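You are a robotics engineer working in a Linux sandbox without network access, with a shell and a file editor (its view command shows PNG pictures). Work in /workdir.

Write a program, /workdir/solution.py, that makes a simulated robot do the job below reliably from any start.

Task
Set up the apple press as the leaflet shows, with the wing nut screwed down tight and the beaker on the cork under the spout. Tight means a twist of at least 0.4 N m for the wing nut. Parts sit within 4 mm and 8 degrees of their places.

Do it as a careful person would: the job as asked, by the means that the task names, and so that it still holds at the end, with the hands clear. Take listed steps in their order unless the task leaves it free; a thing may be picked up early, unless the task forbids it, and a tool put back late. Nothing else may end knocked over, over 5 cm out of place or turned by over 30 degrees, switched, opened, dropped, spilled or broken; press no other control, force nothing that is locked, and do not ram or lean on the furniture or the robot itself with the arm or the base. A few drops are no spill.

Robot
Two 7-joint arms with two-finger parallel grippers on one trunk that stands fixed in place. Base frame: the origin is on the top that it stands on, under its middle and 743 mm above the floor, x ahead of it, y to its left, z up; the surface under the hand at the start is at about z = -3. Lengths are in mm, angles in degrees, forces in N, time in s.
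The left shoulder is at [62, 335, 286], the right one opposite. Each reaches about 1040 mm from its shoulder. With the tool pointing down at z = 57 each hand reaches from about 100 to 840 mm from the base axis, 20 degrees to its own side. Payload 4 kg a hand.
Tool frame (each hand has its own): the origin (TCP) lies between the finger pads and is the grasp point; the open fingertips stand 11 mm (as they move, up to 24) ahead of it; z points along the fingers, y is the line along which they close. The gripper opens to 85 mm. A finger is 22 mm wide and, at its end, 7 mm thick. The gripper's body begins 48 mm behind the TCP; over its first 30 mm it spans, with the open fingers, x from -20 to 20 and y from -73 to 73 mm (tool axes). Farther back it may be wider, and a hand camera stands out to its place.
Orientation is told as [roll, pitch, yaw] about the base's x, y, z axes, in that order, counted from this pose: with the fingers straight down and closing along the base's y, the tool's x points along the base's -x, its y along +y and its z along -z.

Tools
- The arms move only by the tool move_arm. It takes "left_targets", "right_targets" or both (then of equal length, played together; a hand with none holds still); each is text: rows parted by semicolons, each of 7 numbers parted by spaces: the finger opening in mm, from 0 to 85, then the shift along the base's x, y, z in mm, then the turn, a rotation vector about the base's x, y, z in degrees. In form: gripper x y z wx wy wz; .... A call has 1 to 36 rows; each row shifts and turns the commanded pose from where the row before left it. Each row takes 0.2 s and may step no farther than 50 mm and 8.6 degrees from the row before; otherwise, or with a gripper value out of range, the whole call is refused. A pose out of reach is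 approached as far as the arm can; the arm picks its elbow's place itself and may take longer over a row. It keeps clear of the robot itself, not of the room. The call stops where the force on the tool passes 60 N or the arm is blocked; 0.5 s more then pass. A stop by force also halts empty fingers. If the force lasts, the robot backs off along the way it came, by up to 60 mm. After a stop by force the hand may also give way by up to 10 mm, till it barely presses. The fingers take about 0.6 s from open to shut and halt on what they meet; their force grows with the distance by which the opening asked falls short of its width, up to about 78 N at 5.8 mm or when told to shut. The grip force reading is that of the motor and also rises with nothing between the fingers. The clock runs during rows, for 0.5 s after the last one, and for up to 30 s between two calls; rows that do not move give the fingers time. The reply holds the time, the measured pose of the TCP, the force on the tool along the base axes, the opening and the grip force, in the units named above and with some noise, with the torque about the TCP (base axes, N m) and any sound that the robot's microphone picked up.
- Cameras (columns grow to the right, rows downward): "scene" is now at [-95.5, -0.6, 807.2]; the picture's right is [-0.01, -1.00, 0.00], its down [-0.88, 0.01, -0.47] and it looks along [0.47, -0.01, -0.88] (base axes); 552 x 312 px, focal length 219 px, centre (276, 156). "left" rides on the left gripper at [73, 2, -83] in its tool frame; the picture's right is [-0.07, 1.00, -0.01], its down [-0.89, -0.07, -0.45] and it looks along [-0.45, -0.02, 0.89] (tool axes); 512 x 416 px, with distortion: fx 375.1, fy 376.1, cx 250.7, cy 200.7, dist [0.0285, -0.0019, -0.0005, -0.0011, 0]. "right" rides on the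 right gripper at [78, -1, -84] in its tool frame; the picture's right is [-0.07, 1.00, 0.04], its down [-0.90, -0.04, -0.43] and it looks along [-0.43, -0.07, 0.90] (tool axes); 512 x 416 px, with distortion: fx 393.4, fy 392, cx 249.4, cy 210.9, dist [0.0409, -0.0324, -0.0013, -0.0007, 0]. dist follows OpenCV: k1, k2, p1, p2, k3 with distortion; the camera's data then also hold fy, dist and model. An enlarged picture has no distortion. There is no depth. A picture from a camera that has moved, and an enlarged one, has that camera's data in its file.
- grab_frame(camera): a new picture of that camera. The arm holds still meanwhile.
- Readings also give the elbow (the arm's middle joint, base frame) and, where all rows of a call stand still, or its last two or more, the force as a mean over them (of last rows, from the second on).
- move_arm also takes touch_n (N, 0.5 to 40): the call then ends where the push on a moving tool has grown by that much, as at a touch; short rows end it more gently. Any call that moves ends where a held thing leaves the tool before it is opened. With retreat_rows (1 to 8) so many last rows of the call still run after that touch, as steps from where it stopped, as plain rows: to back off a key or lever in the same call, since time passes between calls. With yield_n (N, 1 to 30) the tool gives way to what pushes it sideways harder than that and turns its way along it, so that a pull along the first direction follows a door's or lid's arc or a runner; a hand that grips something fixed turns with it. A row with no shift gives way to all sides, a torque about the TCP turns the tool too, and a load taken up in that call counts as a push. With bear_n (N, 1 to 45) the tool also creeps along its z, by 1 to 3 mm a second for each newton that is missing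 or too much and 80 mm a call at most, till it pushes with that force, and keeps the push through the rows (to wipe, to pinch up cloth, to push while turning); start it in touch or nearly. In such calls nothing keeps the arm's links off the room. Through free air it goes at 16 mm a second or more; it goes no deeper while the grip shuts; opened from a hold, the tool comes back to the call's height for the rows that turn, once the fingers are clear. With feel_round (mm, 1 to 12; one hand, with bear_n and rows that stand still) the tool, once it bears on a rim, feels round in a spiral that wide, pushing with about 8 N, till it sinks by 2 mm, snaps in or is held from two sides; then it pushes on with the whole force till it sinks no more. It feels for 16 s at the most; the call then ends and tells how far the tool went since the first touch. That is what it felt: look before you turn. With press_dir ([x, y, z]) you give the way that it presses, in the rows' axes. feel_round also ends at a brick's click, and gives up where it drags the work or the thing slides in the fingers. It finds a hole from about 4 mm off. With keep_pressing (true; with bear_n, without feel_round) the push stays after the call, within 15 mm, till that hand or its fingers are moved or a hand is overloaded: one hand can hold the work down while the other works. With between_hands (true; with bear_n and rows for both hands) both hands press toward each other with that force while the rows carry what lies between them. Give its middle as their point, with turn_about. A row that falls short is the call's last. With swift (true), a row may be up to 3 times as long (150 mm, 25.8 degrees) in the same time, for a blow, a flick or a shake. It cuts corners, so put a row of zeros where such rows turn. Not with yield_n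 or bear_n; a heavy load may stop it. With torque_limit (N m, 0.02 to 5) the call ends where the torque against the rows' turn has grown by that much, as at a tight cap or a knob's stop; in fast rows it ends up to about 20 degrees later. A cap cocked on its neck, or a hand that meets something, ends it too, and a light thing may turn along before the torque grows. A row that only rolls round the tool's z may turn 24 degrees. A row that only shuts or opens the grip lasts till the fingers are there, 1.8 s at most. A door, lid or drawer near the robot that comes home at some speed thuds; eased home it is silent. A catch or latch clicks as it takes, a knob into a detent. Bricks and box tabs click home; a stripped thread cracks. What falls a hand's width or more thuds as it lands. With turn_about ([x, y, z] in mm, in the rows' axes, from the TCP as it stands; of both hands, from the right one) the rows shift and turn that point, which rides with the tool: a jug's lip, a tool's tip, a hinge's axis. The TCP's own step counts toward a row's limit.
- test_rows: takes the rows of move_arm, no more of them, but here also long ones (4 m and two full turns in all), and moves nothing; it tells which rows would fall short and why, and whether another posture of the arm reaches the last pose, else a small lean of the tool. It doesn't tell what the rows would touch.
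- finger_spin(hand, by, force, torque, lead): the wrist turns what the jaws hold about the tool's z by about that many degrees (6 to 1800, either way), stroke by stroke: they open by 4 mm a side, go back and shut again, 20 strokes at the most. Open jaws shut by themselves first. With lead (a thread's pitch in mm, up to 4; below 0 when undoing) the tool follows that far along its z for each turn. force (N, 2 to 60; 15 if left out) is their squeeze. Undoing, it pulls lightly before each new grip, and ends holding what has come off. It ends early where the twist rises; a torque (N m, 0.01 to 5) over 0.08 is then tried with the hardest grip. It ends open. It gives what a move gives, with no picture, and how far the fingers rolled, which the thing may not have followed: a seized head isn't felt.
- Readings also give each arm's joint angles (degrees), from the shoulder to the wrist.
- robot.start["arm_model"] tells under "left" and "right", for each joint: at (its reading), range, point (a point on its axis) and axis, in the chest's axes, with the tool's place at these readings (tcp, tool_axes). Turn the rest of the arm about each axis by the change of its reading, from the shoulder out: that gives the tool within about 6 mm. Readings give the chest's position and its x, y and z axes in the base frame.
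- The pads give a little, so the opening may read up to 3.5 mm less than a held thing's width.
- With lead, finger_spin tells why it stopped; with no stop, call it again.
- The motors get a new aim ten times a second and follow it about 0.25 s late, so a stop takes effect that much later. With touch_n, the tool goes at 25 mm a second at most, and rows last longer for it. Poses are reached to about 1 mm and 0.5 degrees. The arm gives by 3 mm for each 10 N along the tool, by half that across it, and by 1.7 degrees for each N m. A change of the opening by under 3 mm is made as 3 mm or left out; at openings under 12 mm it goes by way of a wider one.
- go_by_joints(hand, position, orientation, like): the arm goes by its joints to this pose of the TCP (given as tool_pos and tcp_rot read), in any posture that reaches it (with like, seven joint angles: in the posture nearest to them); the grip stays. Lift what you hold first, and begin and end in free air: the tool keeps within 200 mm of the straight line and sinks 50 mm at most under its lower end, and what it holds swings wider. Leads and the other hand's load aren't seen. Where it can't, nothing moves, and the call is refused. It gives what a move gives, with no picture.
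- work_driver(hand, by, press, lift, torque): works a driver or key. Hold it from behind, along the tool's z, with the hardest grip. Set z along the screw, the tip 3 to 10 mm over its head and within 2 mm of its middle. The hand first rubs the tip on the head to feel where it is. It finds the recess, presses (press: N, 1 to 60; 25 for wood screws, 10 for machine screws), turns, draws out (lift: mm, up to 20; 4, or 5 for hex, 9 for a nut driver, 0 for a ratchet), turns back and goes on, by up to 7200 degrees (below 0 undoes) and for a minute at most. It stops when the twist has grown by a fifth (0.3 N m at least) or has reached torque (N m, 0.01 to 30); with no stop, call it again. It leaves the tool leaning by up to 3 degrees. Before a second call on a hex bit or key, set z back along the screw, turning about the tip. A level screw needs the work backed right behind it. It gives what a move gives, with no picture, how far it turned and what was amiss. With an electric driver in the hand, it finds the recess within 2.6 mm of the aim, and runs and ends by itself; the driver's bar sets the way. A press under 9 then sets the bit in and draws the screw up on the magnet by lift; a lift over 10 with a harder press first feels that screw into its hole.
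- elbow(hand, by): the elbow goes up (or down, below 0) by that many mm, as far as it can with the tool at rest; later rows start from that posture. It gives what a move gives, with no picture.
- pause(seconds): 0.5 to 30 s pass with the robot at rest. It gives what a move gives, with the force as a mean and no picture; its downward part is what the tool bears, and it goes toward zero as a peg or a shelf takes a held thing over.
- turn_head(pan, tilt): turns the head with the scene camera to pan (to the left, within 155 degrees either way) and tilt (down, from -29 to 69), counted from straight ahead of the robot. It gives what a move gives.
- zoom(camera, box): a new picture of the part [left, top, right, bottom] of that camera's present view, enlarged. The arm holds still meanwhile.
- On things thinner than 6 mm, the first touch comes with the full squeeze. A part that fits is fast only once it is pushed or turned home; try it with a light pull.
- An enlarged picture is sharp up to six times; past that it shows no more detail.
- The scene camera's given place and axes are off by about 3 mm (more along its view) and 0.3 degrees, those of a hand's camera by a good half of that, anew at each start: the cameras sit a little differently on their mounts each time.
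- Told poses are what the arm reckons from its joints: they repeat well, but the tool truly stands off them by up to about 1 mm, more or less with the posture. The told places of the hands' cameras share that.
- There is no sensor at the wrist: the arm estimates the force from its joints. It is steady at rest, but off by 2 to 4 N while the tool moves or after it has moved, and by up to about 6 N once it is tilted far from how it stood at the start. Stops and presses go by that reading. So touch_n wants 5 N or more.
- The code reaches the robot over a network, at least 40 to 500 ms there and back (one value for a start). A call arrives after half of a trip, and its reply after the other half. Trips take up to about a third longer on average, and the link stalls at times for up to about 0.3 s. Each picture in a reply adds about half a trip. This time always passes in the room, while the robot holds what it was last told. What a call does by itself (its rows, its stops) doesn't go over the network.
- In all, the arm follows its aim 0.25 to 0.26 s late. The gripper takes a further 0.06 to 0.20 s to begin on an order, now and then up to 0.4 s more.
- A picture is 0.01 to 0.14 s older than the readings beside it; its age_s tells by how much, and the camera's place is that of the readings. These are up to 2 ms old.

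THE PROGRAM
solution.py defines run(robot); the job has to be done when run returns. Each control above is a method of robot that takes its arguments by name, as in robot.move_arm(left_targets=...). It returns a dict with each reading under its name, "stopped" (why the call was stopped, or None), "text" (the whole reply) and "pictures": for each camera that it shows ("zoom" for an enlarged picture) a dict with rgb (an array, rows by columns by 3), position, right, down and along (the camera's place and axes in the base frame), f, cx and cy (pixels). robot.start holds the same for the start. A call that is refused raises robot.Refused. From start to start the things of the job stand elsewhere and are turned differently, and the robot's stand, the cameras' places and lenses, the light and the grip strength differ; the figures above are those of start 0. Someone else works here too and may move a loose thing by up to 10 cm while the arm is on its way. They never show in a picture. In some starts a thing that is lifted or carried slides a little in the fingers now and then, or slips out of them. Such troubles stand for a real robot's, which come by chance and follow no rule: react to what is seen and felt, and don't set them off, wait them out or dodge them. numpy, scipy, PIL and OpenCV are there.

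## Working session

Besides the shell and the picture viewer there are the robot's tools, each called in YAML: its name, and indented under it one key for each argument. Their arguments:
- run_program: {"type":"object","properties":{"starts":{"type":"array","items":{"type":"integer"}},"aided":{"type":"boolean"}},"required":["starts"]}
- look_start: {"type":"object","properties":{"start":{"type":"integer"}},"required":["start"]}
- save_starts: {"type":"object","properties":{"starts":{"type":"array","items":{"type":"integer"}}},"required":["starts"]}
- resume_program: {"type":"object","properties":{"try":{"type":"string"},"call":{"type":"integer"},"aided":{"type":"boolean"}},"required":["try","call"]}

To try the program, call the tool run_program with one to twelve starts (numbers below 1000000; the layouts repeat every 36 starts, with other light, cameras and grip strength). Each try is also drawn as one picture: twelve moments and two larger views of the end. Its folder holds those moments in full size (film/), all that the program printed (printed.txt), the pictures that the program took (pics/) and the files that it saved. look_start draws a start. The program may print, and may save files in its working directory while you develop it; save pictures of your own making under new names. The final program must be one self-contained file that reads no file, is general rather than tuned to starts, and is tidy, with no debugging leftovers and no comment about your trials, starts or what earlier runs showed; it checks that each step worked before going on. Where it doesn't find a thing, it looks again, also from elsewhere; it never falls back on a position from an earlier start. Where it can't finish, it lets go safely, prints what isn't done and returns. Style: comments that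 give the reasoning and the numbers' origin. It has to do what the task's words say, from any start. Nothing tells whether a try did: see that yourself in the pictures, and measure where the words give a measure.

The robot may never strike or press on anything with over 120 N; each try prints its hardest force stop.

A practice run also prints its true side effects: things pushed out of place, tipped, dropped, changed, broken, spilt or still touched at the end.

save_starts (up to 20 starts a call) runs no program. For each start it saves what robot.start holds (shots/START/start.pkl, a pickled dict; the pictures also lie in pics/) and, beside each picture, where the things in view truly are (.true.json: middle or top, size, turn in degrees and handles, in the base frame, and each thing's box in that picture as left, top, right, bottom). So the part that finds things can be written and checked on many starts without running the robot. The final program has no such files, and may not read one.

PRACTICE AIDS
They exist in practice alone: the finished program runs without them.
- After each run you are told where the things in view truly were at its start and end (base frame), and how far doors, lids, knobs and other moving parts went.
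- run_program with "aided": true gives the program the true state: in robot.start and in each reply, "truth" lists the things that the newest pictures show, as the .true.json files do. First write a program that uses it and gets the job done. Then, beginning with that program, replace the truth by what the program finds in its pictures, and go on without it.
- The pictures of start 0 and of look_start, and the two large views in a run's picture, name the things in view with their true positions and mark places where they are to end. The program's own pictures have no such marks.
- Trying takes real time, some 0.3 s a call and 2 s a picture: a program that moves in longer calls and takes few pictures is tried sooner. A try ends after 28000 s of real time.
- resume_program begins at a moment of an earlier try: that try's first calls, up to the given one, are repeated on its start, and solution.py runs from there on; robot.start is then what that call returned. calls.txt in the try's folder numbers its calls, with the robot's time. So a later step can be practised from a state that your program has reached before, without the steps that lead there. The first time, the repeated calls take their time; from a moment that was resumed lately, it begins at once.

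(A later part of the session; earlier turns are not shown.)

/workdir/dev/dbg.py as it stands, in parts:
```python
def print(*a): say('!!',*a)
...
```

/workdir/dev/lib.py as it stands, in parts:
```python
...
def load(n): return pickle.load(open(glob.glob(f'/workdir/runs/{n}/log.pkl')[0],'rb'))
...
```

```bash
cd /workdir/dev; cat src/55_grasp.py src/20_shapes.py
```

```text
# --------------------------------------------------------------------------------------
# Grasps, and the straight lines on which a part is taken up and put down.
# --------------------------------------------------------------------------------------

ROUND = ("drain board", "basket", "pressure plate", "beaker")
THREADED = ("drain board", "basket", "pressure plate", "wing nut")   # go over the spindle
RELEASE = 5.0   # the fingers let go by so much more than the part's width
BASKET_ROLL = 16

Grasp = collections.namedtuple("Grasp", "pose hold width wide cost")
Line = collections.namedtuple("Line", "arm grasp poses postures cost")


def pinch(x, y, z, lean, width, end=1):
    """The tool pose that closes along y, with the pads' lowest corner at (end * x, y, z).

    The hand leans toward that end. A lean above 0 has the camera on the low side.
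    """
    angle = np.radians(abs(lean))
    return (shift(end * (x - PAD_HALF * np.cos(angle)), y, z + PAD_HALF * np.sin(angle))
            @ turn(z=90 - 90 * end) @ turn(y=abs(lean)) @ DOWN @ turn(z=180 * (lean > 0))
            @ shift(z=-fingertip(width)))


def grasps(part, any_hold=False):
    """Tool poses in the part's frame, the best first.

    The spindle comes up through the middle of the press, so the hand leans away from it, the
    more the lower the part goes. Else an upright hand is better: its camera looks down.
    With any_hold there are also grasps that only serve to bring a part out of a corner.
    """
    s, steep = part.scale, (8, -8, 25, -25, 40, -40, -55)
    # The middle and the width of what is pinched, then rows of x, z and leans for pinch().
    y, width, good, others = {
        "drain board": (0, 28 * s, [(2, 8 * s + 1.5, (38, 45, -56))], [(8, 10 * s, steep)]),
        "basket": (0, 6 * s, [(2, -9 * s - 2, (28, 40, -55))], [(6, -9 * s - 2, steep)]),
        "half-moon": (24 * s, 20 * s, [(30 * s, 10 * s + 2, (-25, 12, -12, 25, -40, 40)),
                                       (33, 16 * s + 1, (8, -8, 20, -20))],
                      [(x, 10 * s + 2, steep) for x in (36, 5, -15)]),
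        "block": (0, 20 * s, [(33, 6 * s, (-8, 8, -25, 25, -40, 40))],
                  [(x, 13 * s, steep) for x in (41, 5, -20)]),
        "pressure plate": (0, 32 * s, [(PAD_HALF, 6 * s + 2, (0,)), (4, 6 * s + 2, steep[2:])], []),
        "wing nut": (0, 26 * s, [(PAD_HALF, 4, (0,))], [(5, 4, steep)]),
        "beaker": (0, 56 * s, [(8, 24 * s, (22, 35, 48, -40, -55))], [(8, 24 * s, (0,))]),
    }[part.kind]
    holds = [(pinch(x, y, z, lean, width, end), width)
             for x, z, leans in good + others * any_hold for lean in leans
             for end in ((1, -1) if part.kind in ("basket", "half-moon") else (1,))]
    if part.kind == "wing nut" and any_hold:
        holds += [(pinch(x, 0, 13 * s, lean, 9 * s), 9 * s) for x in (40, -18) for lean in steep]
    if part.kind == "basket":
        # Its weight, 58 mm beside the wall, pries weak fingers open. With the hand rolled
        # outward, the outer finger bears lower on the wall and has half as much lever again.
        holds = [(shift(0, 58 * s, 63 * s) @ turn(x=-BASKET_ROLL) @ pose, 12.5 * s)
                 for pose, _ in holds]
    found = [Grasp(pose, inverse(pose), width, min(width + spare, MAX_OPENING),
                   3 * k / len(holds) + cost)
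             for spare, cost in ((22, 0), (10, 3)) for k, (pose, width) in enumerate(holds)]
    if part.kind == "block" and any_hold:
        # A block that lies athwart is met askew; the fingers turn it as they close.
        found += [Grasp(turn(z=skew) @ pose, inverse(pose), width, MAX_OPENING, 6)
                  for skew in (47, -47)
                  for pose in (pinch(14, 0, 7, lean, width) for lean in (8, -40, -55, -62))]
    return found


def twins(kind, pose, free=False):
    """The poses in which a part looks the same, or all turns if its turn is free."""
    pitch = 20 if free or kind in ROUND else 360 if kind == "half-moon" else 180
    return [pose @ turn(z=yaw) for yaw in range(0, 360, pitch)]


def between(a, b, part):
    move, spin = step_between(a, b)
    return stepped(a, move * part, spin * part)


class Planner(Room):
    """Chooses the hand, the grasp and the postures for a part."""

    def free_air(self, pose, direction, least, held=None, bends=()):
        """The nearest pose in that direction from which the arm may swing.

        Beside a post or the leaflet the direction may bend sideways by one of `bends`.
        """
        balls = np.vstack([HAND_BALLS, held.balls]) if held else HAND_BALLS
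        aside = np.array([np.zeros(3), *(bend * turn(z=yaw)[:3, 0]
                                         for bend in bends for yaw in range(0, 360, 45))])
        moves = (direction + aside)[:, None] * np.arange(15, 400, 15)[:, None]
        centres = apply(pose, balls[:, :3]) + moves[:, :, None]
        balls = np.concatenate([centres, 0 * centres[..., :1] + balls[:, 3:]], axis=-1)
        gaps = np.minimum(self.room_gaps(balls), ball_gaps(balls, self.posts)).min(axis=-1)
        # A way on which the gap narrows again leads past something.
        narrows = np.maximum(np.minimum(gaps[:, :-1], SWING_GAP) - gaps[:, 1:], 0).cumsum(axis=1)
        moves, short = moves[:, 1:], np.maximum(SWING_GAP + 5 - gaps[:, 1:], 0)
        cost = (norm(moves) + 1e4 * (norm(moves) < least) + 150 * norm(aside)[:, None]
                + 50 * short + 10 * narrows)
        return stepped(pose, moves.reshape(-1, 3)[cost.argmin()])

    def pick_line(self, part, pose):
        """In along the fingers, where the camera keeps the part in view, and up."""
        bends = (0.45, 0.9) * int(part.pose[2, 3] < self.table + 30)
        hover = self.free_air(pose, -pose[:3, 2], 89, bends=bends)
        lifted = self.free_air(pose, UP, 70, part.at(inverse(pose) @ part.pose), bends)
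        return [hover, between(hover, pose, 0.5), pose, between(pose, lifted, 0.5), lifted]

    def place_line(self, held, seat):
        """Straight down, and out along the fingers; the beaker slides in under the spout."""
        pose = near = seat @ inverse(held.pose)
        local = apply(inverse(self.press.frame), seat[:3, 3])
        if held.kind == "beaker" and norm(local[:2] - [CORK_X, 0]) < 10:
            near = stepped(pose, 30 * self.press.pose[:3, 0] + 3 * UP)
        over = (SPINDLE_TOP - local[2]) * self.press.scale if norm(local[:2]) < 60 else 0
        hover = self.free_air(near, UP, over + 50, held)
        away = self.free_air(pose, -pose[:3, 2], 89)
        if near is pose:
            near = between(hover, pose, 0.5)
        if held.kind == "wing nut" and over:   # leaves room for a stroke of half a turn
            turned = [seat @ turn(z=-yaw) @ inverse(held.pose) for yaw in range(35, 211, 35)]
            return [hover, near, pose, *turned, self.free_air(turned[-1], UP, 89)]
        return [hover, near, pose, between(pose, away, 0.5), away]

    def cheapest(self, arm, grasp, lines, courses, gap_of, haste):
        """The best course, with a cost for the way to it and for a tight fit of the hand."""
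        best, gap_of = None, functools.lru_cache(maxsize=None)(gap_of)
        costs = [each.cost + haste * norm(each.postures[0] - arm.posture)
                 + self.setbacks * self.random.random() for each in courses]
        for cost, course in sorted(zip(costs, courses), key=lambda pair: pair[0]):
            if best and cost + 0.3 > best.cost:
                break
            gap = gap_of(course.index)
            cost += 4 * (1 - min(gap, 1)) ** 2
            if gap > 0 and (not best or cost < best.cost):
                best = Line(arm, grasp, lines[course.index], course.postures, cost)
        return best

    def picking(self, arm, part, grasp):
        hands = {k: arm.hand(pose @ grasp.pose, grasp.wide)
                 for k, pose in enumerate(twins(part.kind, part.pose))}
        if len(hands) < 3:   # a quick test spares most of the search
            hands = {k: hand for k, hand in hands.items() if self.hand_gap(hand, part) > 1}
        lines = [self.pick_line(part.at(hand.pose @ inverse(grasp.pose)), hand.pose)
                 for hand in hands.values() if hand.points[:, 2].min() > self.table + 2.5]

        def gap_of(index):
            hover, _, pose, _, lifted = lines[index]
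            hands = [arm.hand(between(pose, hover, t), grasp.wide) for t in (0, 0.25, 0.6)]
            hands += [arm.hand(between(pose, lifted, t), grasp.width) for t in (0.25, 0.6)]
            return (min(self.hand_gap(hand, part) for hand in hands) - 1) / 12

        courses = self.courses(arm, lines, last=part.at(grasp.hold), without=part)
        return self.cheapest(arm, grasp, lines, courses, gap_of, 0.004)

    def placing(self, arm, held, grasp, seats, haste=0.0, slack=0.0):
        lines = [self.place_line(held, pose) for seat in seats
                 for pose in twins(held.kind, seat, held.kind == "wing nut")]

        def gap_of(index):
            _, near, pose, *onward = lines[index]
            hands = [arm.hand(each, grasp.width + RELEASE)
                     for each in (pose, between(pose, onward[0], 0.5), *onward[1:-1])]
            hands += [arm.hand(between(pose, near, t), grasp.width) for t in (0.4, 1)]
            return (min(self.hand_gap(hand) for hand in hands) + slack) / 3

        courses = self.courses(arm, lines, first=held)
        return self.cheapest(arm, grasp, lines, courses, gap_of, haste)

    def choose(self, part, seats, any_hold=False):
        """The best way to pick the part up from which it can go to one of the seats."""
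        best = None
        arms = sorted(self.arms, key=lambda arm: abs(norm(part.centre - arm.chain.foot) - 450))
        for grasp, arm in itertools.product(grasps(part, any_hold), arms):
            if best and best.cost < grasp.cost + 1.5:
                break
            pick = self.picking(arm, part, grasp)
            place = pick and self.placing(arm, part.at(grasp.hold), grasp, seats)
            if place:
                cost = pick.cost + place.cost + grasp.cost + self.setbacks * self.random.random()
                if not best or cost < best.cost:
                    best = pick._replace(cost=cost)
        return best

    def free_spots(self, count=4):
        """Places on the table, round the press and in easy reach, with the most room."""
        spots = apply(self.press.pose, grid((-420, 421), (-240, 241), 20).reshape(-1, 3))
        room = np.min([thing.distance(spots + 15 * UP) for thing in self.things], axis=0)
        reach = np.array([norm(spots - arm.chain.foot) for arm in self.arms])
        merit = (np.minimum(np.minimum(room, reach.min(axis=0) - 100), 150)
                 - 0.3 * np.maximum(np.abs(reach - 470).min(axis=0) - 80, 0))
        found = []
        for _ in range(count):
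            found.append(shift(*spots[merit.argmax()]))
            merit[norm(spots - found[-1][:3, 3]) < 150] = -np.inf
        return found

    def relay(self, part, seats):
        """A way to a free spot from which the part can be taken to its seat, and that spot."""
        for spot, yaw in itertools.product(self.free_spots(), (0, 90)):
            spot = spot @ turn(z=yaw)
            if self.choose(part.at(spot), seats):
                line = self.choose(part, [spot], any_hold=True)
                if line:
                    return line, spot
        return None, None


# --------------------------------------------------------------------------------------
# The kit and the hand as solids. The kit's sizes were measured in enlarged pictures from
# several sides, at scale 1; the whole kit may be some percent larger or smaller. Each
# part's origin is on its underside. The press's origin is on the table under the spindle,
# with x along the spout; a half-moon's origin is the middle of its circle.
# --------------------------------------------------------------------------------------

TRAY_FLOOR, TRAY_RIM, SPINDLE_TOP = 82, 94, 246
CORK_X, CORK_TOP = 118, 13

SOLIDS = {
    "press": [Box((-90, -84.5, 0), (164.5, 84.5, 12)),                  # base board
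              Tube(0, 33, 12.7, CORK_TOP, centre=(CORK_X, 0)),
              Tube(0, 71.1, 77, TRAY_FLOOR), Tube(71, 75, 77, TRAY_RIM),
              Box((75, -11, 72), (106, 11, 87)),                        # spout
              Tube(0, 7, TRAY_FLOOR, 216), Tube(0, 5.7, 216, 243),      # shank and thread
              Tube(0, 4.8, 243, SPINDLE_TOP)],                          # plain tip
    "drain board": [Tube(13.9, 67, 0, 8), Tube(8, 14, 0, 19), Tube(8, 11, 19, 22)],
    "basket": [Tube(55, 61, 0, 70), Tube(15.5, 55.1, 0, 54),            # staves and pulp
               Tube(60.9, 62, 6, 16), Tube(60.9, 62, 48, 58)],          # hoops
    "half-moon": [Tube(9, 53, 0, 9.6, y_from=1), Box((-38, 14, 9.5), (38, 34, 23.5))],
    "block": [Box((-42, -10, 0), (42, 10, 20))],
    "pressure plate": [Tube(15.9, 39, 0, 6), Tube(8, 16, 0, 20)],
    "wing nut": [Tube(6.3, 13, 0, 19.5), Box((12.3, -4.4, 4.7), (41.5, 4.4, 23)),
                 Box((-12.3, -4.4, 4.7), (-41.5, 4.4, 23))],
    "beaker": [Tube(25.7, 28, 0, 51.5), Tube(0, 25.8, 0, 3)],
}

# The press is bolted square to its bench, so the bench is told in the press's frame. Behind
# it are the wall and a shelf on brackets; to both sides stand benches with other things.
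BENCH = Box((-675, -395, -1), (715, 500, 0))
SURROUNDINGS = [*(Box((-1500, y, z), (1500, 700, 1500))
                  for y, z in ((515, -50), (460, 605), (410, 660), (365, 715))),
                Box((-1500, -400, -50), (-890, 500, 300)), Box((930, -400, -50), (1500, 500, 300))]
# The leaflet is an A3 sheet that leans back; the thick slab takes in the easel behind it.
SHEET, EASEL = Box((-211, 0, 0), (211, 1, 298)), Box((-214, -3, 0), (214, 170, 301))
SHEET_LEAN = 27


class Thing:
    """Solids at a pose and a scale."""

    def __init__(self, kind, pose, scale=1.0, solids=None):
        self.kind, self.pose, self.scale = kind, pose, scale
        self.solids = solids or SOLIDS[kind]
        self.outline = np.vstack([solid.rims[:, :3] for solid in self.solids])
        self.middle = (self.outline.min(axis=0) + self.outline.max(axis=0)) / 2
        self.reach = norm(self.outline - self.middle).max()

    @property
    def frame(self):
        return self.pose * [self.scale, self.scale, self.scale, 1]

    @property
    def centre(self):
        return apply(self.frame, self.middle)

    @property
    def radius(self):
        return self.reach * self.scale

    @property
    def points(self):
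        return apply(self.frame, self.outline)

    @property
    def balls(self):
        """Balls that enclose the edges, one for each cell of a coarse grid."""
        cells = np.floor((self.outline - self.middle * [1, 1, 0]) / 40)
        groups = [self.points[(cells == cell).all(axis=1)] for cell in np.unique(cells, axis=0)]
        return np.array([[*group.mean(axis=0), norm(group - group.mean(axis=0)).max()]
                         for group in groups])

    def at(self, pose, scale=None):
        moved = copy.copy(self)
        moved.pose, moved.scale = pose, scale or self.scale
        return moved

    def distance(self, points):
        local = apply(inverse(self.frame), points)
        return self.scale * np.min([solid.distance(local) for solid in self.solids], axis=0)

    def gap_to(self, other, far=30.0):
        """The free gap to another thing, below 0 where they overlap and `far` at the most."""
        gap = far
        if norm(self.centre - other.centre) < self.radius + other.radius + far:
            for a, b in ((self, other), (other, self)):
                points = a.points
                near = points[norm(points - b.centre) < b.radius + far]
                gap = min(gap, b.distance(near).min(initial=far))
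        return gap

    def hides(self, points, eye):
        hidden = np.zeros(len(points), bool)
        near = balls_hide(np.r_[self.centre, self.radius + 2][None], points, eye)
        if near.any():
            back = inverse(self.frame)
            local, eye = apply(back, points[near]), apply(back, eye)
            hidden[near] = np.any([solid.hides(local, eye) for solid in self.solids], axis=0)
        return hidden

    def edges(self, eye):
        """Edge points and directions, in the thing's own frame, that face this eye."""
        eye = apply(inverse(self.frame), eye)
        edges = np.vstack([solid.edges(eye) for solid in self.solids])
        return edges[~np.any([solid.hides(edges[:, :3], eye) for solid in self.solids], axis=0)]


def balls_hide(balls, points, eye):
    """Which points lie behind any of the balls (rows of x, y, z, radius)."""
    rays, centres = points - eye, balls[:, :3] - eye
    square = np.sum(rays ** 2, axis=1)[:, None]
    dots = rays @ centres.T
    t = np.clip(dots / square, 0, 1)
    miss = np.sum(centres ** 2, axis=1) - 2 * t * dots + t * t * square
    return (miss < balls[:, 3] ** 2).any(axis=1)


def fingertip(opening):
    """How far the tips stand ahead of the TCP: each finger swings on a link of 57 mm."""
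    return np.sqrt(57.15 ** 2 - (opening / 2 - 5) ** 2) - 32.4


PAD_HALF, PAD_LENGTH, PAD_THICK, PAD_RUBBER = 11, 37.5, 6.65, 1.55


@functools.lru_cache(maxsize=None)
def gripper(opening, camera=None):
    """The gripper in its tool frame, as the other hand's camera shows it from two sides."""
    y, tip = opening / 2, fingertip(opening)
    solids = [Box((-20, -73, -100), (20, 73, -48)), Tube(0, 39, -170, -100),
              Box((-55, -18, -126), (-31, 18, -84))]                    # plug housing
    for side in (-1, 1):
        solids += [Box((-PAD_HALF, side * y, tip - PAD_LENGTH),
                       (PAD_HALF, side * (y + PAD_THICK), tip)),
                   Box((-7.5, side * (y + 6), tip - 40), (7.5, side * (y + 12.5), tip - 5)),
                   Box((-14, side * y, tip - 56), (14, side * (y + 31), tip - 38)),
                   Box((-18, side * y, -60), (18, side * min(73, y + 46), tip - 53))]
    if camera:
        x, y, z = camera
        solids += [Box((x - 16, y - 18, z - 34), (x + 26, y + 18, z + 8)),
                   Box((35, -12, -134), (x, 12, z - 16)),               # its bracket
                   Box((35, -50, -170), (80, 50, -138))]                # the wrist's housing
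    return Thing("hand", np.eye(4), solids=solids)
```

```bash
cd /workdir; ls runs/016_start6 runs/016_start6/film; sed -n 55,64p runs/016_start6/calls.txt | cut -c1-300; for s in 13 11 10; do echo == $s; grep -E '^(>|!!|@)' runs/016_start$s/say.txt | grep -v '^>locate' | cut -c1-170 | head -70; done | head -130
```

```text
runs/016_start6:
calls.txt
film
film.png
log.pkl
pics
printed.txt
say.txt
solution.py

runs/016_start6/film:
00_0s.png
01_39s.png
02_80s.png
03_122s.png
04_175s.png
05_250s.png
06_386s.png
07_548s.png
08_719s.png
09_840s.png
10_985s.png
11_1116s.png
55 101.3 s move_arm
56 102.3 s move_arm
57 103.4 s move_arm
58 106.6 s move_arm
59 106.7 s zoom
60 108.4 s go_by_joints
61 110.5 s go_by_joints
62 111.5 s move_arm
63 111.5 s zoom
64 111.6 s zoom
== 13
>press [329.4 -10.3   1.1] -90.1 0.953 true [0.961, -2.0] head [3.1 1.7 0. ] leaflet [ 551.8 -334.4] missing ['block']
>search [] [('bl', 143, 14), ('ha', 442, -175), ('ha', 645, 299), ('wi', 200, -161), ('dr', 466, 128), ('pr', 346, 346), ('ba', 198, 172), ('bl', 365, -327), ('be', 279, 
@ 28 ==== drain board
>take drain board [466.7 128.6  11.6] left g0.0 c0.2 w26.7 lean 38
>hold x [ 0.3  0.   0.3 -0.  -0.3  0. ] sup 0.86 sh 0.95 err [ 1.  -0.1  1.7] yaw 0 tilt 0/0
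>hold x [ 0.  0. -0.  0.  0. -0.] sup 0.86 sh 0.95 err [-0.2  0.2  1.2] yaw 0 tilt 0/0
>short -1.4
>inspect x [-0.2  0.9 -1.  -0.2  0.2  0. ] sup 0.89 sh 0.63 err [0.2 0.6 0.8] yaw 0 tilt 0/0 | seat err [ 0.4 -0.3  1.7] yaw 0 tilt 0/0
@ 49 ==== basket
>take basket [199.  172.6  34.4] right g0.0 c1.0 w11.9 lean 32
>hold x [-1.  -0.4 -0.2 -7.6 -2.   6.5] sup 0.74 sh 0.65 err [1.3 0.2 0.2] yaw 0 tilt 11/10
>hold x [ 0.2 -0.4  0.4 -1.   0.1  0.6] sup 0.79 sh 0.64 err [ 1.7 -1.   0.5] yaw 0 tilt 1/1
>short -1.2
>inspect x [ 0.6 -0.  -1.1 -0.4 -0.4  0. ] sup 0.66 sh 0.97 err [ 2.  -1.4  1.1] yaw 0 tilt 0/1 | seat err [ 1.4 -1.3  2.2] yaw 0 tilt 0/0
@ 71 ==== half-moon
>take half-moon [ 442.  -175.5   12.3] right g0.0 c1.5 w19.1 lean 25
>hold x [-0.2  0.1  0.5 -0.  -0.4  0. ] sup 0.92 sh 0.79 err [ 0.7 -1.1 -0.6] yaw 1 tilt 0/0
>hold x [-0.3 -0.1  0.2 -0.1  0.3  0. ] sup 0.90 sh 0.80 err [ 0.4  0.6 -0.8] yaw -0 tilt 1/0
>hold x [-0.  -0.  -0.2 -0.   0.2 -0. ] sup 0.89 sh 0.80 err [ 0.5 -0.4 -0.7] yaw -0 tilt 0/0
>lineup [0.7 0.7] x [-1.2  0.7  0.   0. ] sup 0.77 sh 0.48
>short -2.1
>inspect x [-0.6  1.1 -1.   0.5 -0.  -0.4] sup 0.92 sh 0.98 err [ 1.1 -0.2  0.6] yaw -1 tilt 0/1 | seat err [ 1.7 -1.3  1.6] yaw -0 tilt 0/0
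@ 92 ==== half-moon
>take half-moon [645.5 299.6  12.3] left g0.1 c1.6 w19.1 lean 25
>hold x [ 0.4 -0.   0.2 -0.2  0.3  0. ] sup 0.93 sh 0.80 err [-0.1 -1.   0.8] yaw 0 tilt 0/0
>hold x [-0.1  0.2  0.1 -0.1  0.3  0.1] sup 0.90 sh 0.79 err [-0.9 -0.8  0.7] yaw -0 tilt 0/0
>hold x [ 0.  -0.1 -0.1  0.1 -0.  -0. ] sup 0.90 sh 0.81 err [-1.  -0.1 -0.4] yaw -0 tilt 1/0
>lineup [-1.  -1.7] x [-2.2  0.9 -0.2  0. ] sup 0.79 sh 0.43
>short -1.3
>inspect x [ 0.9  1.  -1.1  0.5  0.2 -0.3] sup 0.93 sh 0.96 err [ 0.  -0.4  0.5] yaw -0 tilt 0/1 | seat err [-0.9 -1.4  1.6] yaw -0 tilt 0/0
@ 112 ==== block
>take block [446.8 -13.5  10.6] right g1.0 c2.0 w19.1 lean 25
>hold x [ 0.6 -0.1  0.8  0.  -0.1 -0.1] sup 0.91 sh 0.88 err [ 0.4 -1.3 -0. ] yaw -0 tilt 1/0
>hold x [-0.1 -0.1  0.3 -0.  -0.4  0.1] sup 0.89 sh 0.88 err [ 0.7 -0.4 -0.2] yaw -0 tilt 1/0
>hold x [-0.1 -0.  -0.3 -0.1  1.   0.1] sup 0.86 sh 0.88 err [ 0.4 -0.6  0.3] yaw -0 tilt 1/1
>lineup [-0.7  0. ] x [ 0.2  0.3 -0.1  0.3] sup 0.83 sh 0.69
>short -1.7
>inspect x [ 1.1  0.7 -0.4 -0.1  0.1  0. ] sup 0.90 sh 1.00 err [0.6 0.2 1.6] yaw -0 tilt 0/0 | seat err [-0.5 -0.4  2. ] yaw -0 tilt 0/0
@ 133 ==== block
>take block [143.3  14.1  10.6] left g0.0 c1.7 w19.1 lean 8
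>hold x [ 0.7  0.   0.5  0.  -0.5 -0.2] sup 0.94 sh 0.94 err [-0.5  0.1  0.9] yaw 0 tilt 0/1
>hold x [-0.3 -0.1  0.3 -0.  -0.1 -0. ] sup 0.90 sh 0.93 err [-0.1 -0.5 -0.1] yaw -0 tilt 1/0
>hold x [ 0.1  0.1  0.1  0.  -0.6 -0. ] sup 0.92 sh 0.93 err [-0.7 -0.5 -0.5] yaw 0 tilt 1/1
>lineup [-0.4  0. ] x [-0.6 -0.8 -0.3  0.2] sup 0.86 sh 0.21
>short -1.2
>inspect x [-0.1 -0.7 -0.8  0.1  0.  -0.1] sup 0.91 sh 1.00 err [ 0.3 -0.9  1.2] yaw -0 tilt 0/0 | seat err [ 0.4 -0.2  2. ] yaw -0 tilt 0/0
@ 156 ==== block
>take block [ 365.4 -327.1   10.6] right g0.0 c1.1 w19.1 lean 8
>hold x [ 0.3  0.2  2.   0.  -1.2  0. ] sup 0.94 sh 0.91 err [-0.3 -0.4 -0.1] yaw 1 tilt 0/1
>hold x [-0.1 -0.1  0.4 -0.  -0.4  0. ] sup 0.90 sh 0.91 err [ 0.8 -0.4 -1.3] yaw -0 tilt 1/1
>hold x [ 0.1  0.1 -0.1  0.  -0.2 -0. ] sup 0.90 sh 0.91 err [ 0.7 -0.2 -0.5] yaw -0 tilt 2/0
>lineup [-0.  0.] x [ 1.3  0.7 -0.1  0.4] sup 0.86 sh 0.69
>short -2.0
>inspect x [ 1.   0.  -0.5 -0.1  0.1  0.1] sup 0.91 sh 1.00 err [ 1.3 -0.3  0.8] yaw 0 tilt 0/0 | seat err [ 0.3 -0.4  1.2] yaw -0 tilt 0/0
@ 176 ==== block
>take block [ 235.5 -470.4   10.6] right g1.0 c1.7 w19.1 lean 25
>hold x [ 1.1 -0.1  1.2  0.1 -0.1 -0.1] sup 0.93 sh 0.91 err [ 0.1 -0.8 -0.6] yaw 0 tilt 0/0
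>hold x [ 0.  -0.1 -0.2  0.   0.  -0. ] sup 0.93 sh 0.88 err [ 0.5 -0.3  0.5] yaw -0 tilt 0/0
>hold x [-0.  -0.  -0.  -0.   0.3  0. ] sup 0.94 sh 0.88 err [ 0.9 -0.4  0.1] yaw -0 tilt 0/0
>lineup [-0.6  0. ] x [ 0.9  1.2 -0.1  0.4] sup 0.87 sh 0.33
>short -1.9
>inspect x [ 0.5  0.8 -0.5 -0.3  0.   0. ] sup 0.95 sh 1.00 err [ 1.  -0.5  0.7] yaw -0 tilt 0/0 | seat err [ 0.5 -1.3  1.2] yaw -0 tilt 0/0
@ 197 ==== pressure plate
>take pressure plate [346.3 346.4  10.6] left g0.5 c1.0 w30.5 lean 25
>hold x [-0.7  0.  -0.  -0.1  0.1  0. ] sup 0.94 sh 0.87 err [-0.2 -1.4  0.5] yaw 0 tilt 0/0
>hold x [-0.  -0.   0.1 -0.1  0.1  0. ] sup 0.92 sh 0.87 err [-1.5 -1.1  0.1] yaw 0 tilt 0/0
>short -0.9
>inspect x [-0.2 -0.7 -0.5  0.  -0.2 -0. ] sup 0.92 sh 0.86 err [-0.8 -1.   1.8] yaw 0 tilt 0/0 | seat err [-0.6 -0.3  2.3] yaw 0 tilt 0/0
@ 217 ==== wing nut
>take wing nut [ 200.2 -162.    12. ] left g0.0 c0.3 w24.8 lean 0
== 11
>press [477.5 -11.5   0.7] 0.1 1.031 true [1.037, -2.0] head [2.9 5.9 0. ] leaflet [775.6 245.3] missing ['block']
>search [] [('ha', 78, 143), ('ha', 141, -9), ('pr', 234, -61), ('bl', 922, 29), ('dr', 339, 262), ('bl', 584, 146), ('wi', 713, 54), ('ba', 413, -214), ('be', 725, -67),
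@ 39 ==== drain board
>take drain board [339.7 262.4  12. ] left g0.0 c1.4 w28.9 lean 38
>hold x [-1.2  0.   0.  -0.1  0.3  0.1] sup 0.79 sh 0.86 err [ 1.4 -0.5  0.2] yaw 0 tilt 0/0
>hold x [-0.1  0.  -0.1 -0.1 -0.3  0.1] sup 0.80 sh 0.86 err [0.9 0.9 0.1] yaw 0 tilt 0/0
>short -1.5
>inspect x [ 0.3  2.3 -1.  -0.3 -0.2  0. ] sup 0.82 sh 0.60 err [-0.1  2.9  0.5] yaw 0 tilt 0/0 | seat err [-0.5  0.5  1.6] yaw 0 tilt 0/0
@ 61 ==== basket
>take basket [ 413.5 -214.8   36.8] right g0.0 c0.3 w12.9 lean 32
>hold x [-1.   0.5 -0.9 -1.2  0.2  3.1] sup 0.71 sh 0.54 err [ 0.1 -1.6  0.9] yaw 0 tilt 2/2
>hold x [-0.4 -0.5 -0.5  0.1 -0.6  0.1] sup 0.76 sh 0.54 err [ 1.2  0.  -0.7] yaw 0 tilt 1/0
>short -0.5
>inspect x [ 0.3 -0.1 -1.  -0.8 -0.3  0. ] sup 0.68 sh 0.86 err [ 0.9 -1.5  0.6] yaw 0 tilt 0/1 | seat err [ 0.5 -1.5  1.6] yaw 0 tilt 0/0
@ 83 ==== half-moon
>take half-moon [141.8  -9.4  12.8] right g0.3 c1.6 w20.6 lean 12
>hold x [-0.5 -0.   0.4  0.   0.4 -0. ] sup 0.89 sh 0.72 err [ 0.9 -0.2  0.6] yaw 0 tilt 0/0
>hold x [-0.2 -0.   0.1  0.1 -0.   0.1] sup 0.87 sh 0.72 err [ 0.8 -0.9  0.3] yaw -0 tilt 0/0
>hold x [ 0.5  0.1  1.  -0.  -0.9  0.1] sup 0.88 sh 0.62 err [ 0.6 -0.3 -0.3] yaw -0 tilt 0/1
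>lineup [ 0.1 -0.2] x [-0.3  0.   0.  -0. ] sup 0.74 sh 0.76
>short -1.2
>inspect x [ 0.3  0.2 -0.8 -0.3 -0.5  0.1] sup 0.94 sh 0.72 err [ 0.9 -1.1  0.5] yaw 0 tilt 0/1 | seat err [ 0.6 -1.3  1.3] yaw 0 tilt 0/0
@ 105 ==== half-moon
>take half-moon [ 78.6 143.   12.8] right g2.2 c4.0 w20.6 lean 8
!! Trying again, as the arms cannot pass each other.
@ 106 ==== half-moon
>take half-moon [ 78.6 143.   12.8] right g2.2 c4.8 w20.6 lean 8
!! Trying again, as the arms cannot pass each other.
@ 106 ==== half-moon
>take half-moon [ 78.6 143.   12.8] right g2.1 c5.0 w20.6 lean 8
>hold x [-1.1  0.1  0.3  0.1  0.3  0.1] sup 0.88 sh 0.89 err [-0.1 -0.4 -0.2] yaw -0 tilt 0/0
>hold x [-0.  -0.1  0.1  0.1  0.3  0. ] sup 0.90 sh 0.89 err [ 0.5 -0.5  0.4] yaw 0 tilt 1/0
>hold x [ 0.1  0.1 -0.  -0.   0.1  0.1] sup 0.92 sh 0.87 err [ 0.8 -0.3 -0.1] yaw -0 tilt 1/0
>lineup [0.2 0.7] x [-0.   0.5 -0.  -0. ] sup 0.76 sh 0.57
>short -1.4
>inspect x [ 0.6  0.6 -1.  -0.8  0.2 -0.1] sup 0.90 sh 1.00 err [ 1.1 -1.   0.2] yaw -0 tilt 0/1 | seat err [ 0.5 -1.6  1.3] yaw 0 tilt 0/0
@ 128 ==== block
>take block [ 608.  -144.9   11. ] right g0.0 c0.3 w20.6 lean 8
>hold x [-0.6 -0.   0.8  0.  -1.  -0.2] sup 0.92 sh 1.00 err [-0.  -0.4  0.4] yaw -0 tilt 0/1
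>hold x [-0.2  0.   0.2 -0.   0.   0.1] sup 0.90 sh 1.00 err [ 0.5 -0.2 -1.1] yaw 0 tilt 1/0
>hold x [-0.   0.1  0.5  0.  -0.4 -0. ] sup 0.91 sh 0.93 err [ 0.5 -0.4 -1.2] yaw 0 tilt 1/0
>lineup [-0.6 -0. ] x [-0.4  0.1 -0.2 -0.1] sup 0.85 sh 0.81
>short -1.5
>inspect x [ 0.1  0.8 -0.3 -0.  -0.  -0.3] sup 0.89 sh 1.00 err [ 0.3 -0.6  0.8] yaw -0 tilt 0/0 | seat err [ 0.3 -1.4  1.1] yaw 0 tilt 0/0
@ 148 ==== block
>take block [585.  146.1  11. ] left g0.0 c1.1 w20.6 lean 8
>hold x [-0.8 -0.1  0.4 -0.  -0.8  0.3] sup 0.87 sh 1.00 err [ 1.2  0.5 -0.4] yaw -0 tilt 0/1
>hold x [-0.2 -0.   1.1  0.  -2.3 -0. ] sup 0.84 sh 1.00 err [ 0.6 -0.6  1. ] yaw -0 tilt 4/2
>hold x [ 0.   0.1  0.2 -0.  -1.1  0. ] sup 0.86 sh 1.00 err [ 0.7  1.  -0.2] yaw -0 tilt 1/1
>lineup [1.3 0. ] x [-0.4  0.7  0.   0.2] sup 0.88 sh 0.23
>short -1.6
>inspect x [-0.1  0.9 -0.2  0.  -0.   0.2] sup 0.86 sh 1.00 err [-0.3  0.5  0.9] yaw 0 tilt 0/0 | seat err [-0.2 -0.5  1.1] yaw 0 tilt 0/0
@ 169 ==== block
>take block [ 766.4 -213.9   11. ] right g0.0 c0.6 w20.6 lean 8
>hold x [-0.4 -0.   0.6 -0.  -0.8 -0. ] sup 0.92 sh 1.00 err [ 0.1 -0.9 -0.2] yaw 0 tilt 0/1
>hold x [-0.5  0.   0.3  0.  -0.2 -0.1] sup 0.90 sh 1.00 err [-0.2 -0.7 -0. ] yaw 0 tilt 1/0
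>hold x [ 0.4 -0.2 -0.9 -0.   1.1  0.2] sup 0.89 sh 0.93 err [ 0.6 -0.6  0.8] yaw 0 tilt 1/1
>lineup [0.1 0. ] x [ 0.3 -0.3 -0.2  0.4] sup 0.90 sh 0.38
```

View /workdir/runs/016_start6/film.png

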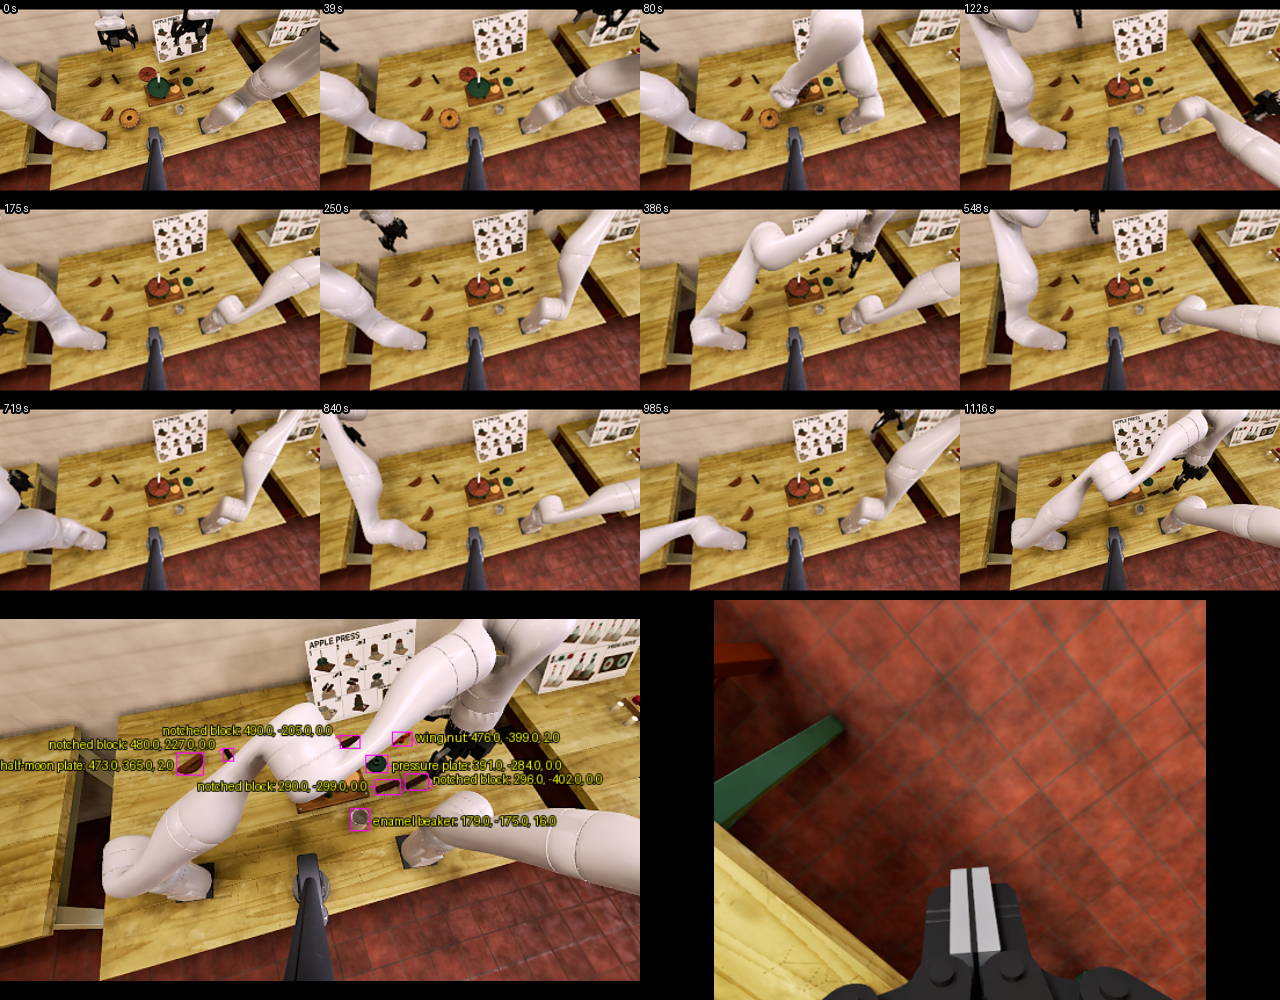

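```bash
cd /workdir/dev; cat spy.py dbg.py x3.py aid.py build.sh; tail -20 ../runs/016_start6/printed.txt | cut -c1-250; python3 -c "
import pickle
L=pickle.load(open('../runs/016_start6/log.pkl','rb'))
print(L.keys())
"
```

```text
import pickle,time,traceback
np.set_printoptions(suppress=True,precision=1,linewidth=170)
LOG={'pics':[],'calls':[]}; OUT=[]
def say(*a): OUT.append(' '.join(str(x) for x in a))
def dump():
    pickle.dump(LOG,open('log.pkl','wb')); open('say.txt','w').write('\n'.join(OUT)+'\n')
def tk(t): return t and (t.kind,t.pose.copy(),t.scale)
class Spy:
    def __init__(s,r): s.r=r; s.start=r.start; s.Refused=r.Refused; s.truth=r.start.get('truth'); LOG['start']=r.start
    def __getattr__(s,n):
        def f(**k):
            try: o=getattr(s.r,n)(**k)
            except s.r.Refused as e: say('  REFUSED',n,e,np.array(k.get('like',0))); raise
            if o.get('pictures'): s.truth=o.get('truth'); s.pic=o['pictures']
            LOG['calls'].append((n,k,{a:b for a,b in o.items() if a!='pictures'}))
            if n in('move_arm','go_by_joints','finger_spin'):
                h=k.get('hand') or ('left' if 'left_targets' in k else 'right'); g=lambda x:np.array(o[h+'_'+x])
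                st=(o['stopped'] or '').replace("; the commanded pose now lies on the row's line, as far along as the tool got",'').replace('the force on the tool changed by as much as was asked','touch')
                say('  #%d t%.0f'%(len(LOG['calls']),o['time']),n[:2],h[0],g('tool_pos'),'F',g('ft_force'),'T',list(map(float,g('wrist_torque'))),'w',g('gripper_width'),g('grip_force'),st)
            return o
        return f
_look=Eyes.look
def look(self,arm=None,points=None):
    v=_look(self,arm,points)
    LOG['pics'].append(dict(tag=traceback.extract_stack()[-2].name,call=len(LOG['calls']),camera=v.camera,pic=self.robot.pic['zoom'],error=v.eye-self.robot.pic['zoom']['position'],balls=v.balls,tool=v.tool,width=arm and arm.width,held=arm and tk(arm.held),truth=self.robot.truth,press=tk(self.press),loose=[tk(t) for t in self.loose],fitted=[tk(t) for t in self.fitted]))
    say('  pic',len(LOG['pics'])-1,v.camera,LOG['pics'][-1]['tag']); return v
Eyes.look=look
def resumed(robot):
    st=robot.start=dict(robot.start); st['pictures']={c:robot.grab_frame(camera=c)['pictures'][c] for c in ('left','right','scene')}
    return robot
def rel(a,b): m,w=step_between(a,b); return np.r_[m,w]

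def print(*a): say('!!',*a)
def tru(J,p):
    c=[from_truth(t,TS[0]) for t in J.robot.truth or [] if KIND.get(t['name'])==p.kind]; T=[t for t in J.robot.truth or [] if KIND.get(t['name'])==p.kind]
    if not c: return ''
    k=int(np.argmin([norm(x.centre-p.centre) for x in c])); t=c[k]
    return 'err %s yaw %.0f tilt %s/%.0f'%(np.r_[(p.centre-t.centre)[:2],p.centre[2]-T[k]['centre'][2]],0 if p.kind in ROUND else wrap(yaw_of(p.pose)-yaw_of(t.pose),180),T[k].get('tilt'),tilt_of(p.pose))
TS=[1]; LAST=[None]
_fit=fit
def fit(*a,**k): LAST[0]=_fit(*a,**k); return LAST[0]
def lf(): return 'x %s sup %.2f sh %.2f'%LAST[0][:3]
def hook(name,after=None,before=None):
    f=getattr(Job,name)
    def g(J,*a,**k):
        if before: before(J,*a)
        r=f(J,*a,**k)
        if after: after(J,r,*a)
        return r
    setattr(Job,name,g)
def state(J): return dict(press=tk(J.press),leaflet=tk(J.leaflet),loose=[tk(t) for t in J.loose],fitted=[(tk(t),t.seat) for t in J.fitted],err=[a.camera_error for a in J.arms],head=J.head_error,held=[(tk(a.held),a.grasp and tuple(a.grasp),a.aim,a.opening) for a in J.arms])
def mark(J,*a): LOG.setdefault('state',{})[len(LOG['calls'])]=state(J); say('@',len(LOG['calls']),*a)
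hook('get_bearings',lambda J,r:say('>press',J.press.pose[:3,3],round(yaw_of(J.press.pose),1),round(J.press.scale,3),'true',TS,'head',J.head_error,'leaflet',J.leaflet and J.leaflet.pose[:2,3],'missing',J.missing()))
hook('search',lambda J,r,*a:say('>search',J.missing(),[(p.kind[:2],*p.centre[:2].astype(int).tolist()) for p in J.loose]))
hook('fit_part',None,lambda J,k,s:mark(J,'====',k))
hook('take',None,lambda J,p,L:say('>take',p.kind,p.centre,L.arm.side,'g%.1f c%.1f'%(L.grasp.cost,L.cost),'w%.1f'%L.grasp.width,'lean %.0f'%(180-tilt_of(L.poses[2]))))
hook('locate',lambda J,r,a,p,*_:say('>locate',lf(),tru(J,p)))
hook('check_hold',lambda J,r,a,*_:say('>hold',lf(),tru(J,a.held.at(a.pose@a.held.pose))))
hook('line_up',lambda J,r,a,s:say('>lineup',(inverse(s)@r)[:2,3],lf()))
hook('lower',lambda J,r,a,s,*_:say('>short %.1f'%(a.pose[2,3]-(s@inverse(a.held.pose))[2,3])))
hook('inspect',lambda J,r,a,p:say('>inspect',lf(),r and tru(J,r),'| seat',tru(J,p)))
def run(robot):
    robot=Spy(robot)
    if robot.truth: TS[:]=[round(x,3) for x in scale_table(robot.truth)]
    try: Job(robot).work()
    except Exception: say(traceback.format_exc())
    say('cpu',time.process_time()); dump()
def screw_on(J,arm,seats):
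    seat=J.bring(arm,seats); mark(J,'NUT'); raise KeyError
Job.screw_on=screw_on
KIND={'drain board':'drain board','press basket':'basket','half-moon plate':'half-moon','notched block':'block','pressure plate':'pressure plate','enamel beaker':'beaker','wing nut':'wing nut'}
def from_truth(t,s,table=None):
    k=KIND[t['name']]; P=shift(t['centre'][0],t['centre'][1],t['foot_top_z'][0] if table is None else table)@turn(z=t['yaw'])
    if k=='half-moon': P=P@shift(0,-27*s,0)
    return Thing(k,P,s)
def scale_table(T):
    ref={'drain board':134,'press basket':124,'half-moon plate':106,'notched block':84,'pressure plate':78,'wing nut':84}
    a=[(t['size'][0],ref[t['name']]) for t in T if t['name'] in ref]
    return sum(x for x,y in a)/sum(y for x,y in a), float(np.mean([t['foot_top_z'][0] for t in T if t['name'] in KIND]))
def true_fixtures(T,press):
    F=[Thing('wall',press.pose,solids=SURROUNDINGS)]
    for t in T:
        if t['name']=='press leaflet':
            h=np.array(t['size'])/2; F.append(Thing('leaflet',shift(*t['centre'])@turn(z=yaw_of(press.pose)+wrap(t['yaw']-yaw_of(press.pose),90))@shift(0,-min(h[:2]),-h[2])@turn(x=-SHEET_LEAN),max(h)/211,[EASEL]))
    return F
def seat_list(press):
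    s=press.scale; f=lambda x,y,z,a=0: press.pose@shift(x*s,y*s,z*s)@turn(z=a)
    return [('drain board',[f(0,0,82)]),('basket',[f(0,0,90)]),('half-moon',[f(0,0,144),f(0,0,144,180)]),('block',[f(24,0,164,90),f(-24,0,164,90)]),('block',[f(0,24,180),f(0,-24,180)]),('pressure plate',[f(0,0,200)]),('wing nut',[f(0,0,242)]),('beaker',[f(118,0,13)])]
#!/bin/bash
cd /workdir/dev; cat src/[0-9]*.py "$@" > ../solution.py; python3 -m py_compile ../solution.py; rm -rf ../__pycache__
dict_keys(['pics', 'calls', 'start', 'state'])
```

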